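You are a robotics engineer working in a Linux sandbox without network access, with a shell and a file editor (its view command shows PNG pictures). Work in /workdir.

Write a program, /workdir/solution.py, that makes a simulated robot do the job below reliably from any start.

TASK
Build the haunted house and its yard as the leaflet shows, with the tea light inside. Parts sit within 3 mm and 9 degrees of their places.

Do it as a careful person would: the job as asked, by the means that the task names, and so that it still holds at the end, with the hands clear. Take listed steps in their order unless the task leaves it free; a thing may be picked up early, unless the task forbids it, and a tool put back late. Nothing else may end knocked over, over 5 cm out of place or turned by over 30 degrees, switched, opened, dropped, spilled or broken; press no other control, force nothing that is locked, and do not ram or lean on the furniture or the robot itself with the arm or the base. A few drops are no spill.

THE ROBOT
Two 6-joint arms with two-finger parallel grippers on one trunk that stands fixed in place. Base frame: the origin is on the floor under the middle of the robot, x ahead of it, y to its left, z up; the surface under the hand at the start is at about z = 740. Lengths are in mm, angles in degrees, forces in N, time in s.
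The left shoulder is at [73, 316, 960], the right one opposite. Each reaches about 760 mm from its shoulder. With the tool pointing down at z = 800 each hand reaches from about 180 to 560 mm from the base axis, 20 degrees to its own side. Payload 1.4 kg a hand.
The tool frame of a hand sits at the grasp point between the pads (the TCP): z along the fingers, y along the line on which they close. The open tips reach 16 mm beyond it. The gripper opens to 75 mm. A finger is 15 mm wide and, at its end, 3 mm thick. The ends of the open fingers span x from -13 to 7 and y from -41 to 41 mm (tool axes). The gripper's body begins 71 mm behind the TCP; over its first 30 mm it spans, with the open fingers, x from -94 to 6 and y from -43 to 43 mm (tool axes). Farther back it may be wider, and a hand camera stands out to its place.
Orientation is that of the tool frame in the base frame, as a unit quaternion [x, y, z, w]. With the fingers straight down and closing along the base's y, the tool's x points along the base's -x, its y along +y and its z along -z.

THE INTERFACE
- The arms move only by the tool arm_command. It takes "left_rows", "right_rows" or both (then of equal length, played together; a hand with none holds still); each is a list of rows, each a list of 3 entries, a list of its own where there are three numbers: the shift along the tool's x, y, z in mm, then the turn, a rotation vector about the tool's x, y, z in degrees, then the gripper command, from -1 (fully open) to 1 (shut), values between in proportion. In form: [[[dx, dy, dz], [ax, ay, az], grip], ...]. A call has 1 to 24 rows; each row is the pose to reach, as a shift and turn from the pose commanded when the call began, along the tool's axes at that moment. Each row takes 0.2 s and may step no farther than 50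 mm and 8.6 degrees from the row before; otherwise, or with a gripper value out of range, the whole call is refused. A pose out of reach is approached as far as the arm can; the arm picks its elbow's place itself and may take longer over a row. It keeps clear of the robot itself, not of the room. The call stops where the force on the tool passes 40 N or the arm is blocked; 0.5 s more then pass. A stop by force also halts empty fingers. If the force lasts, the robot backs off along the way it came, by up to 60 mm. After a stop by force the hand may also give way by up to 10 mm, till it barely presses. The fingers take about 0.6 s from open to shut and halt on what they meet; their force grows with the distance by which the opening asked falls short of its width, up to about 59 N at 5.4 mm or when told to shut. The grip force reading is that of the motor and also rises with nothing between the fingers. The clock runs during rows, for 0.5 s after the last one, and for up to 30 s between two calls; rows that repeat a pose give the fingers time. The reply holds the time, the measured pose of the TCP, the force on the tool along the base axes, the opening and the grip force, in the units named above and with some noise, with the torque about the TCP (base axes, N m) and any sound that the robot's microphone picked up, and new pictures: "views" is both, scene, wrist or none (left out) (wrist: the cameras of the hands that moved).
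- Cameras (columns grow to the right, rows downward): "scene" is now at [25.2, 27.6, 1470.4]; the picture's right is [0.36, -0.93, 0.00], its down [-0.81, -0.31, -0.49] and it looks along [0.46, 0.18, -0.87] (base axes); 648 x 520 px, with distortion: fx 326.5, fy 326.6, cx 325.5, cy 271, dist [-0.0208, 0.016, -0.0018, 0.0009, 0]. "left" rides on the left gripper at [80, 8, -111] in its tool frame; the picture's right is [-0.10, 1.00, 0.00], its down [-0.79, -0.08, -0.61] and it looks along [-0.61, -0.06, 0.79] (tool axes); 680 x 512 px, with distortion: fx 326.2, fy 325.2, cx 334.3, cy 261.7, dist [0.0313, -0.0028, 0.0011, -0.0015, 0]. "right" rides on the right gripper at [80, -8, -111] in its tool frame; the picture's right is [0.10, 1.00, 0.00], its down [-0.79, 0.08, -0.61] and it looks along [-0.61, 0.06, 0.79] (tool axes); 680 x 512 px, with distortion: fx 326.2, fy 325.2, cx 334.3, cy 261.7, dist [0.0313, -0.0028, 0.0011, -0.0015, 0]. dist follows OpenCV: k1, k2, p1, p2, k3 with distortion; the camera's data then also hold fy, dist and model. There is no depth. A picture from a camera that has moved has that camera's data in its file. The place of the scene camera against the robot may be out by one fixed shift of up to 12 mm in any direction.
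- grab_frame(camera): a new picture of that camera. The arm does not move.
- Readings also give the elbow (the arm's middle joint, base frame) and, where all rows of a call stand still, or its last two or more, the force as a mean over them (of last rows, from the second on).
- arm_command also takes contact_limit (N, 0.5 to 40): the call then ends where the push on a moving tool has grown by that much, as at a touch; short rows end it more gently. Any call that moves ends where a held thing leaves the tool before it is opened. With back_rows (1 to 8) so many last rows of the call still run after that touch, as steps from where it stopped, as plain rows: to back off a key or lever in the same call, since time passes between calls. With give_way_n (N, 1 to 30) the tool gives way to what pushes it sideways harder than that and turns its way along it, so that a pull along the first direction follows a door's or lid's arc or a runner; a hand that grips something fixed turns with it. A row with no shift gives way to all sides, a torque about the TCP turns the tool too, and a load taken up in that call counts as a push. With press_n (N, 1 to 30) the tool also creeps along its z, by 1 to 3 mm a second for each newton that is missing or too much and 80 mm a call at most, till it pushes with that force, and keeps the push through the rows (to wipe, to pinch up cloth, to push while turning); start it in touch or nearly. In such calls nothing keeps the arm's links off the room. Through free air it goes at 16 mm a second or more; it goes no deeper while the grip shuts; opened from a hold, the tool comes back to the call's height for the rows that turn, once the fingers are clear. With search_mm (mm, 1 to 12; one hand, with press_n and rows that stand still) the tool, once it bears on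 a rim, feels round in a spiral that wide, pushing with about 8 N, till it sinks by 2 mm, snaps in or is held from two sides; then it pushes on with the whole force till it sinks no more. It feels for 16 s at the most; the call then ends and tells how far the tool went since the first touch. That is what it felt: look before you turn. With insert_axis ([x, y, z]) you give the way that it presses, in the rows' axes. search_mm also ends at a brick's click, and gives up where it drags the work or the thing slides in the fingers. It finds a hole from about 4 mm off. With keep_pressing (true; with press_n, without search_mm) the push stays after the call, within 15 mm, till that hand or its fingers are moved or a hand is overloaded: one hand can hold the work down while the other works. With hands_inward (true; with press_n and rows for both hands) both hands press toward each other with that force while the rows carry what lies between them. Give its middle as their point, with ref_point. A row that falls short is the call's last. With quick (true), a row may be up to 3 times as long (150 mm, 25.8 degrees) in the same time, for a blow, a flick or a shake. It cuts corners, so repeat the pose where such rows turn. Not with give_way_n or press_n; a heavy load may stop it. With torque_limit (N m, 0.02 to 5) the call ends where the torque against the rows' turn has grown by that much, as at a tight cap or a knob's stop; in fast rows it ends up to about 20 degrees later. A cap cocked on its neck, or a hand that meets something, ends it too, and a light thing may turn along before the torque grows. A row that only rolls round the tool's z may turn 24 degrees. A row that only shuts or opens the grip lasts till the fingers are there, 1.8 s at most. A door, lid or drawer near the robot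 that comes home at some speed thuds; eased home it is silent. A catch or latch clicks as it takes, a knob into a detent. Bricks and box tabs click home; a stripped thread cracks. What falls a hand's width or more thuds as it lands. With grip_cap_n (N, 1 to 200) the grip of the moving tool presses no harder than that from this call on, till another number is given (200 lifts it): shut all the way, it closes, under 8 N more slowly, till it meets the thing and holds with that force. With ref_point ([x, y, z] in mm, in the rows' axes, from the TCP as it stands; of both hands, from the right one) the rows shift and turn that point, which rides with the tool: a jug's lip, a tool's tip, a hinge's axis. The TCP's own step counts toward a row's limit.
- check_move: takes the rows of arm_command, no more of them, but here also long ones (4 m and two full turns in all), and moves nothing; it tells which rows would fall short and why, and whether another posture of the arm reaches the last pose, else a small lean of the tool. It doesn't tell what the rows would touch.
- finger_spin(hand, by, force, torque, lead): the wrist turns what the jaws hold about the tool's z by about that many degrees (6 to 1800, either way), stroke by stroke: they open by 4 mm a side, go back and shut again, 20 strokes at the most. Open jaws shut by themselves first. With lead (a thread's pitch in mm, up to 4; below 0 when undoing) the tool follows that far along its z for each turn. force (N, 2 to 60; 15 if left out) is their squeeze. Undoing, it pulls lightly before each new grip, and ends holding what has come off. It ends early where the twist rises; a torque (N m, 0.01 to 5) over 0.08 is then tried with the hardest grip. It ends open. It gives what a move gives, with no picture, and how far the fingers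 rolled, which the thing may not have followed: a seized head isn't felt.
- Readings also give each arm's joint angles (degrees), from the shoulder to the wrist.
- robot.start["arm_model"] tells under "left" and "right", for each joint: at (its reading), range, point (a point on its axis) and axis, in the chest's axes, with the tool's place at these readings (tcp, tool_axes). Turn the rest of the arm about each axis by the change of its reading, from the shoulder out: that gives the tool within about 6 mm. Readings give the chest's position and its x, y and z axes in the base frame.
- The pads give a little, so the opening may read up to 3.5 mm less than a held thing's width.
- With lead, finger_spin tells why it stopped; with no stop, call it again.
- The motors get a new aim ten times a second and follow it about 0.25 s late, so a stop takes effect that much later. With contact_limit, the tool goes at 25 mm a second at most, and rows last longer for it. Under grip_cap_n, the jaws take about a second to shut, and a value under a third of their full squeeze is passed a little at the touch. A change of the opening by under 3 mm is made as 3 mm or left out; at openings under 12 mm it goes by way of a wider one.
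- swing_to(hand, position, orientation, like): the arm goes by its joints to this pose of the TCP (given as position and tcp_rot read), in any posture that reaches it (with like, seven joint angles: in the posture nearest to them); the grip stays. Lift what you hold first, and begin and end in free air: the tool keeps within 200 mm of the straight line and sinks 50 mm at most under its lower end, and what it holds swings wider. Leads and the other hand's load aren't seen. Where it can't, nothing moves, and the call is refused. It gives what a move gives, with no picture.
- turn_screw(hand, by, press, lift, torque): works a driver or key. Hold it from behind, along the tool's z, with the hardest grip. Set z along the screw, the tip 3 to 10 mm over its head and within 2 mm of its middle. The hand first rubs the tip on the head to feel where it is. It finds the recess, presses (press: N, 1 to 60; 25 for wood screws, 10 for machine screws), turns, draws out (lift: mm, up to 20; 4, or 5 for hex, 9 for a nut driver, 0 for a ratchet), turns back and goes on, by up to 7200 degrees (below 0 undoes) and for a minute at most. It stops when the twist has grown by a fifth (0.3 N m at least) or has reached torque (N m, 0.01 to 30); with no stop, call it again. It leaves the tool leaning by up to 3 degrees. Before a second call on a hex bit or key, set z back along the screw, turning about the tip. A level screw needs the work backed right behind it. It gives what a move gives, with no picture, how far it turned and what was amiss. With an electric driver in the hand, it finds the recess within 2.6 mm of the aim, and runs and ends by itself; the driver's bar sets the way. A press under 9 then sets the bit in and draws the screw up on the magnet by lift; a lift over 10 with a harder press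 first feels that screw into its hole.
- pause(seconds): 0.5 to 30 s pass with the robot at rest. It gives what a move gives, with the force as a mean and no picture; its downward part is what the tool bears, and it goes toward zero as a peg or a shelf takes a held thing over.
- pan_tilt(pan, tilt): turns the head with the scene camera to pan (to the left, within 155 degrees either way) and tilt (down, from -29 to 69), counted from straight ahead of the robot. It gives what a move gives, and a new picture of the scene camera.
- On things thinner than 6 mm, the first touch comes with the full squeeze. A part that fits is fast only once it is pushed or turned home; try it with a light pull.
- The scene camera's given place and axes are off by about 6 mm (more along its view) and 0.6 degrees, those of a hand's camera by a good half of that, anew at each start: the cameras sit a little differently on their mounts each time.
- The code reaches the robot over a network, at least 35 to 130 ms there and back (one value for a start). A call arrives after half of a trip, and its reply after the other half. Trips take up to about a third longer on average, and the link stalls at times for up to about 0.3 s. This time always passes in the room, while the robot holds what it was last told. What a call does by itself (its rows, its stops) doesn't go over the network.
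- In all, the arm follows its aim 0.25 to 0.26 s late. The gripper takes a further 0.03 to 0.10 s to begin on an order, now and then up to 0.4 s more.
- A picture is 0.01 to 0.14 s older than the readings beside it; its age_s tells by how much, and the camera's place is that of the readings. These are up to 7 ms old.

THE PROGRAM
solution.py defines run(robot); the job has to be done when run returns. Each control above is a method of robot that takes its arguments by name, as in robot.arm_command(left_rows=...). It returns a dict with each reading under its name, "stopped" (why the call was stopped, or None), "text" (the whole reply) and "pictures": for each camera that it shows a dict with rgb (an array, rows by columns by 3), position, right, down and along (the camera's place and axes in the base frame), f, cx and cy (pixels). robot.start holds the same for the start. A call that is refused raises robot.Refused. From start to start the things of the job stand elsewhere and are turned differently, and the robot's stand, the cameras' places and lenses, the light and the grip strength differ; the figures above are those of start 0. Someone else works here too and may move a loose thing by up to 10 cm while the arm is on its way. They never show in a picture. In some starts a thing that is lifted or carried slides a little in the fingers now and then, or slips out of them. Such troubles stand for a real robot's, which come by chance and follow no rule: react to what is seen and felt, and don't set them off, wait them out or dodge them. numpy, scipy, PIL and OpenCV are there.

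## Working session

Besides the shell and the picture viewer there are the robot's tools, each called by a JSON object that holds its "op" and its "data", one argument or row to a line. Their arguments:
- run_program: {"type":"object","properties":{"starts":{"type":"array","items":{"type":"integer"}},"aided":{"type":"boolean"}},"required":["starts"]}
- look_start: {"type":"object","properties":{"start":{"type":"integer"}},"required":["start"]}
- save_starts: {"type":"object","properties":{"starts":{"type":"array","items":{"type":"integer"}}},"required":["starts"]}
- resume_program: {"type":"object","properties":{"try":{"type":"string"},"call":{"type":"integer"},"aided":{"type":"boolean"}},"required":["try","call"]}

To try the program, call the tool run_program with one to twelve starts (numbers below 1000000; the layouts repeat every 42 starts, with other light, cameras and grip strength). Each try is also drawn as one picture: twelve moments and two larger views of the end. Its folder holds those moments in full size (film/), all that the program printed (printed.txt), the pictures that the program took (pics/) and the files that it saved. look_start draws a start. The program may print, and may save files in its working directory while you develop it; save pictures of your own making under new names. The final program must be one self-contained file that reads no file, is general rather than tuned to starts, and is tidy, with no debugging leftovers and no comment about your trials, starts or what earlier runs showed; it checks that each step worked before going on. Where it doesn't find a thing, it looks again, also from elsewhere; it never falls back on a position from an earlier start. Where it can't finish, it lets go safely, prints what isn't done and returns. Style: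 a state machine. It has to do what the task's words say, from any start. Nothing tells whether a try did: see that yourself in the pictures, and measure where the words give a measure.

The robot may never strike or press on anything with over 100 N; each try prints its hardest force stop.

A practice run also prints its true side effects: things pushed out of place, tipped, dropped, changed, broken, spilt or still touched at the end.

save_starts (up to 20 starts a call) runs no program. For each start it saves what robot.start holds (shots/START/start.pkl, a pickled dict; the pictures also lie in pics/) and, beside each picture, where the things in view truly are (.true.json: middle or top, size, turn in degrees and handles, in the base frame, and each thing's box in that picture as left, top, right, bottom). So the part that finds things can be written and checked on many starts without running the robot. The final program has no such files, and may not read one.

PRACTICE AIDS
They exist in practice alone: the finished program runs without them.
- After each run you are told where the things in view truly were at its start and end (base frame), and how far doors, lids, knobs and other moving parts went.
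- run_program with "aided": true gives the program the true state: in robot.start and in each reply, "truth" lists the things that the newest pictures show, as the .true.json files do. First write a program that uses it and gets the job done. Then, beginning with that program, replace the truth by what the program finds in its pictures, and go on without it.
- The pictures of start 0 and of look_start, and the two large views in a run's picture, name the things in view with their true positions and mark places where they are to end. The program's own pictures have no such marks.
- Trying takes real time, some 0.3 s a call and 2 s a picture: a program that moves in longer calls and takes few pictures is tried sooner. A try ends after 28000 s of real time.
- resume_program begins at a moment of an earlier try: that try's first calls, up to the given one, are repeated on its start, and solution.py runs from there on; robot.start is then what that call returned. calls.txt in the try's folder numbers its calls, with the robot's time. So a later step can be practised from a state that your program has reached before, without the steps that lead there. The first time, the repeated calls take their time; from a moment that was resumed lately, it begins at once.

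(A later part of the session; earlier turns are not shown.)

View /workdir/tmp/g0.png

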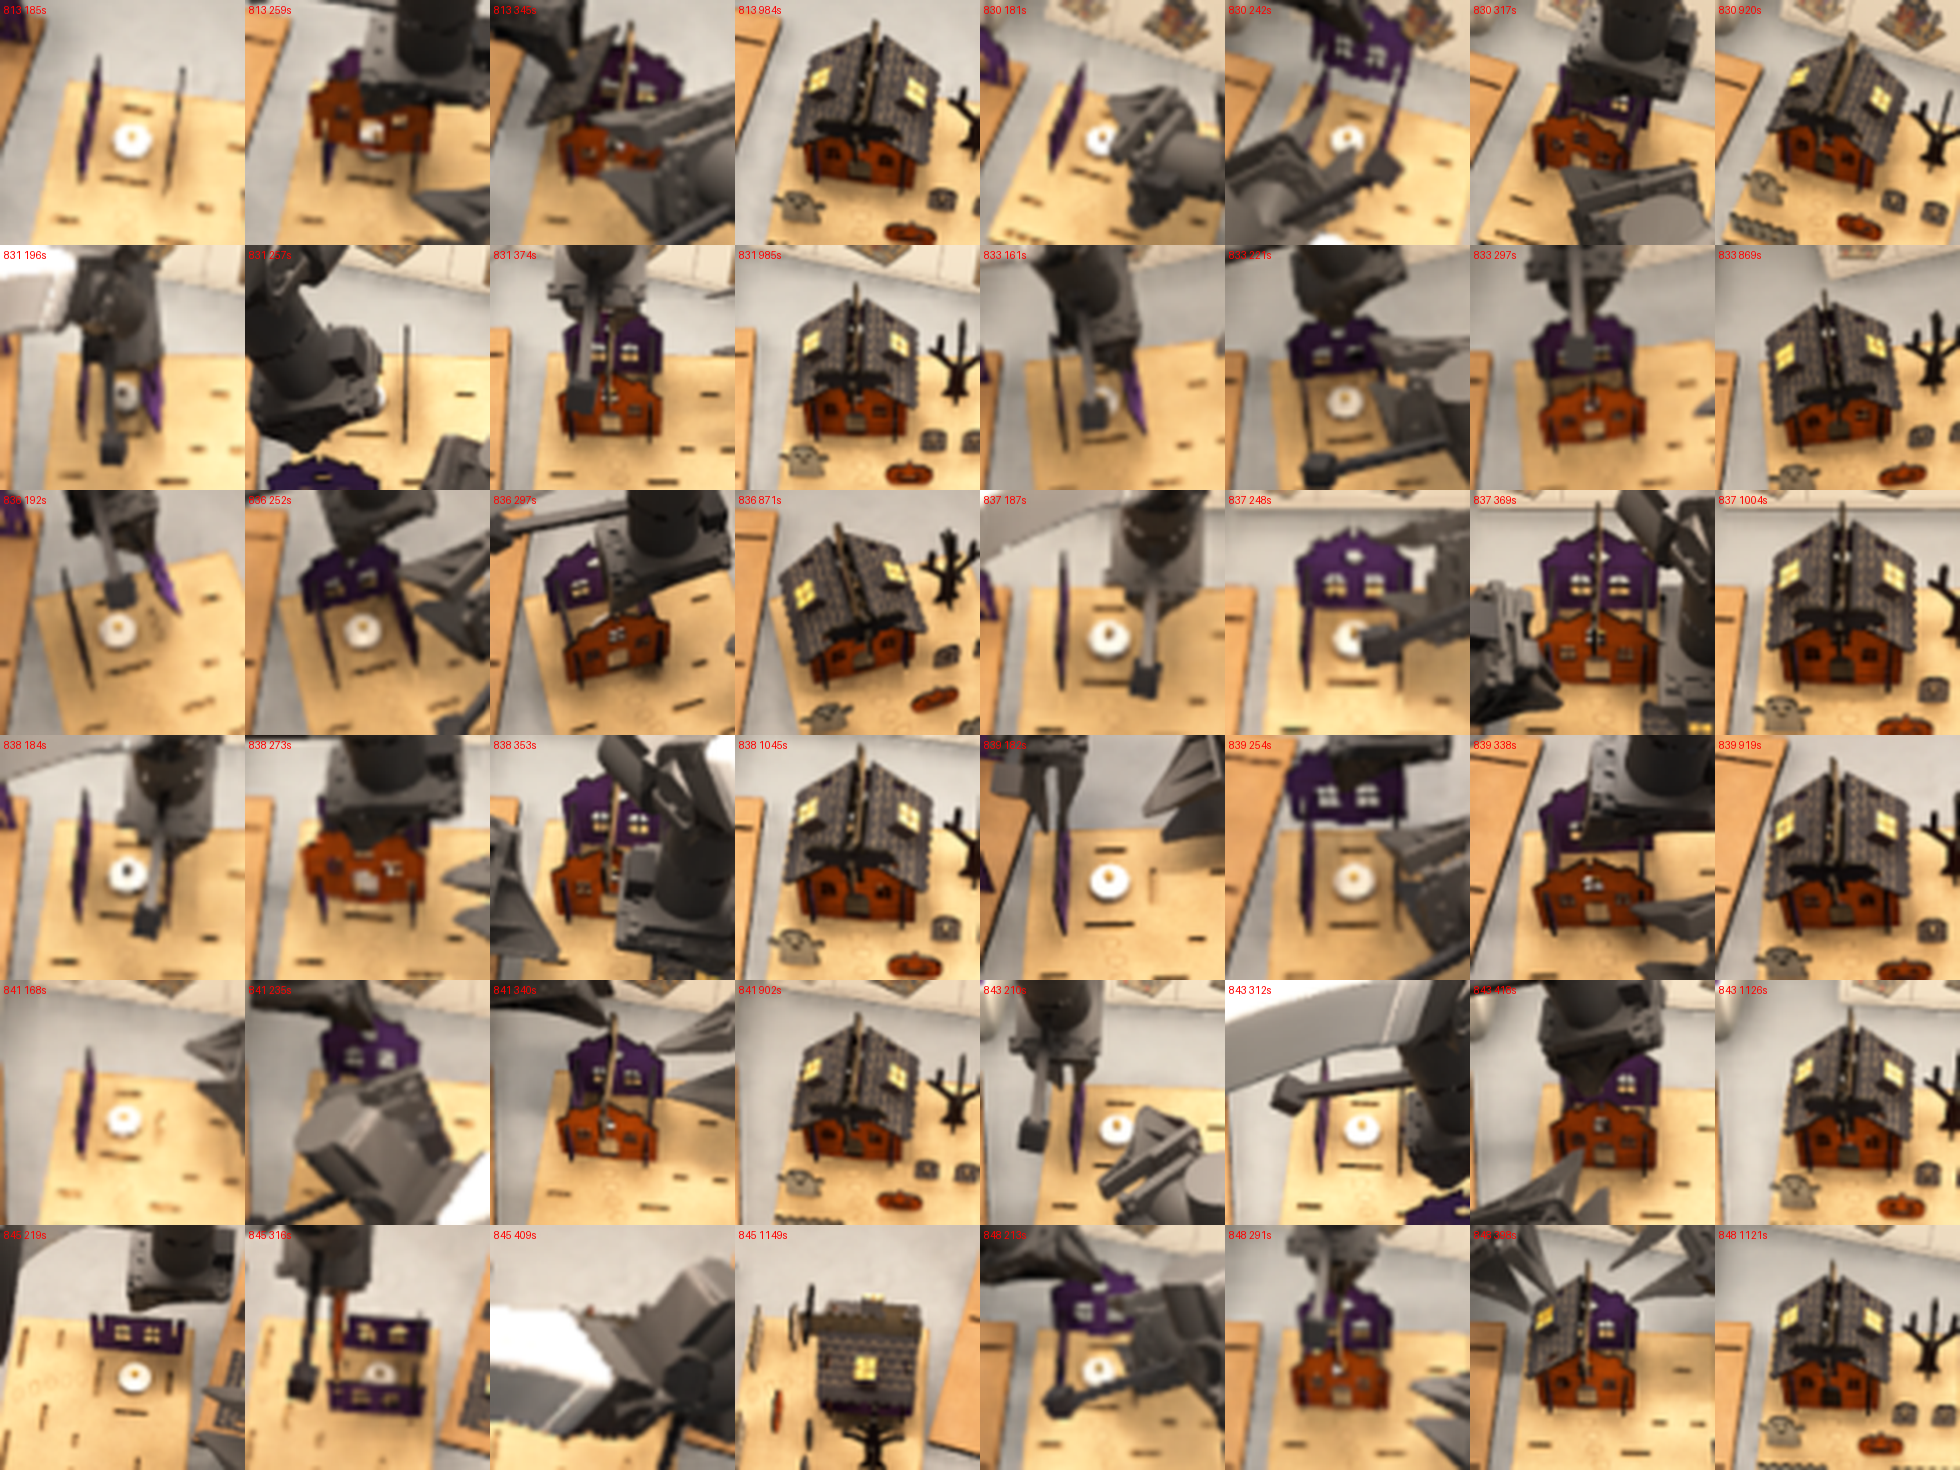

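```bash
cd /workdir && cmp solution.py dev/final_058.py && echo "identical to the version run last" && python3 -m py_compile solution.py && echo compiles && wc -l solution.py && echo "--- file access / aids / leftovers:" && grep -nE "\bopen\(|imread|imwrite|pickle|np\.load|np\.save|\"truth\"|'truth'|TODO|DEBUG" solution.py; echo "--- imports:"; grep -nE "^(import|from) " solution.py
```

```text
identical to the version run last
compiles
2785 solution.py
--- file access / aids / leftovers:
--- imports:
8:import copy
9:import itertools
10:import math
11:from collections import Counter
12:from contextlib import suppress
13:from dataclasses import dataclass, replace
14:from enum import Enum, auto
15:from functools import cached_property, lru_cache
17:import cv2
18:import numpy as np
19:from scipy.sparse.csgraph import dijkstra
20:from scipy.spatial import ConvexHull
21:from scipy.spatial.transform import Rotation
```

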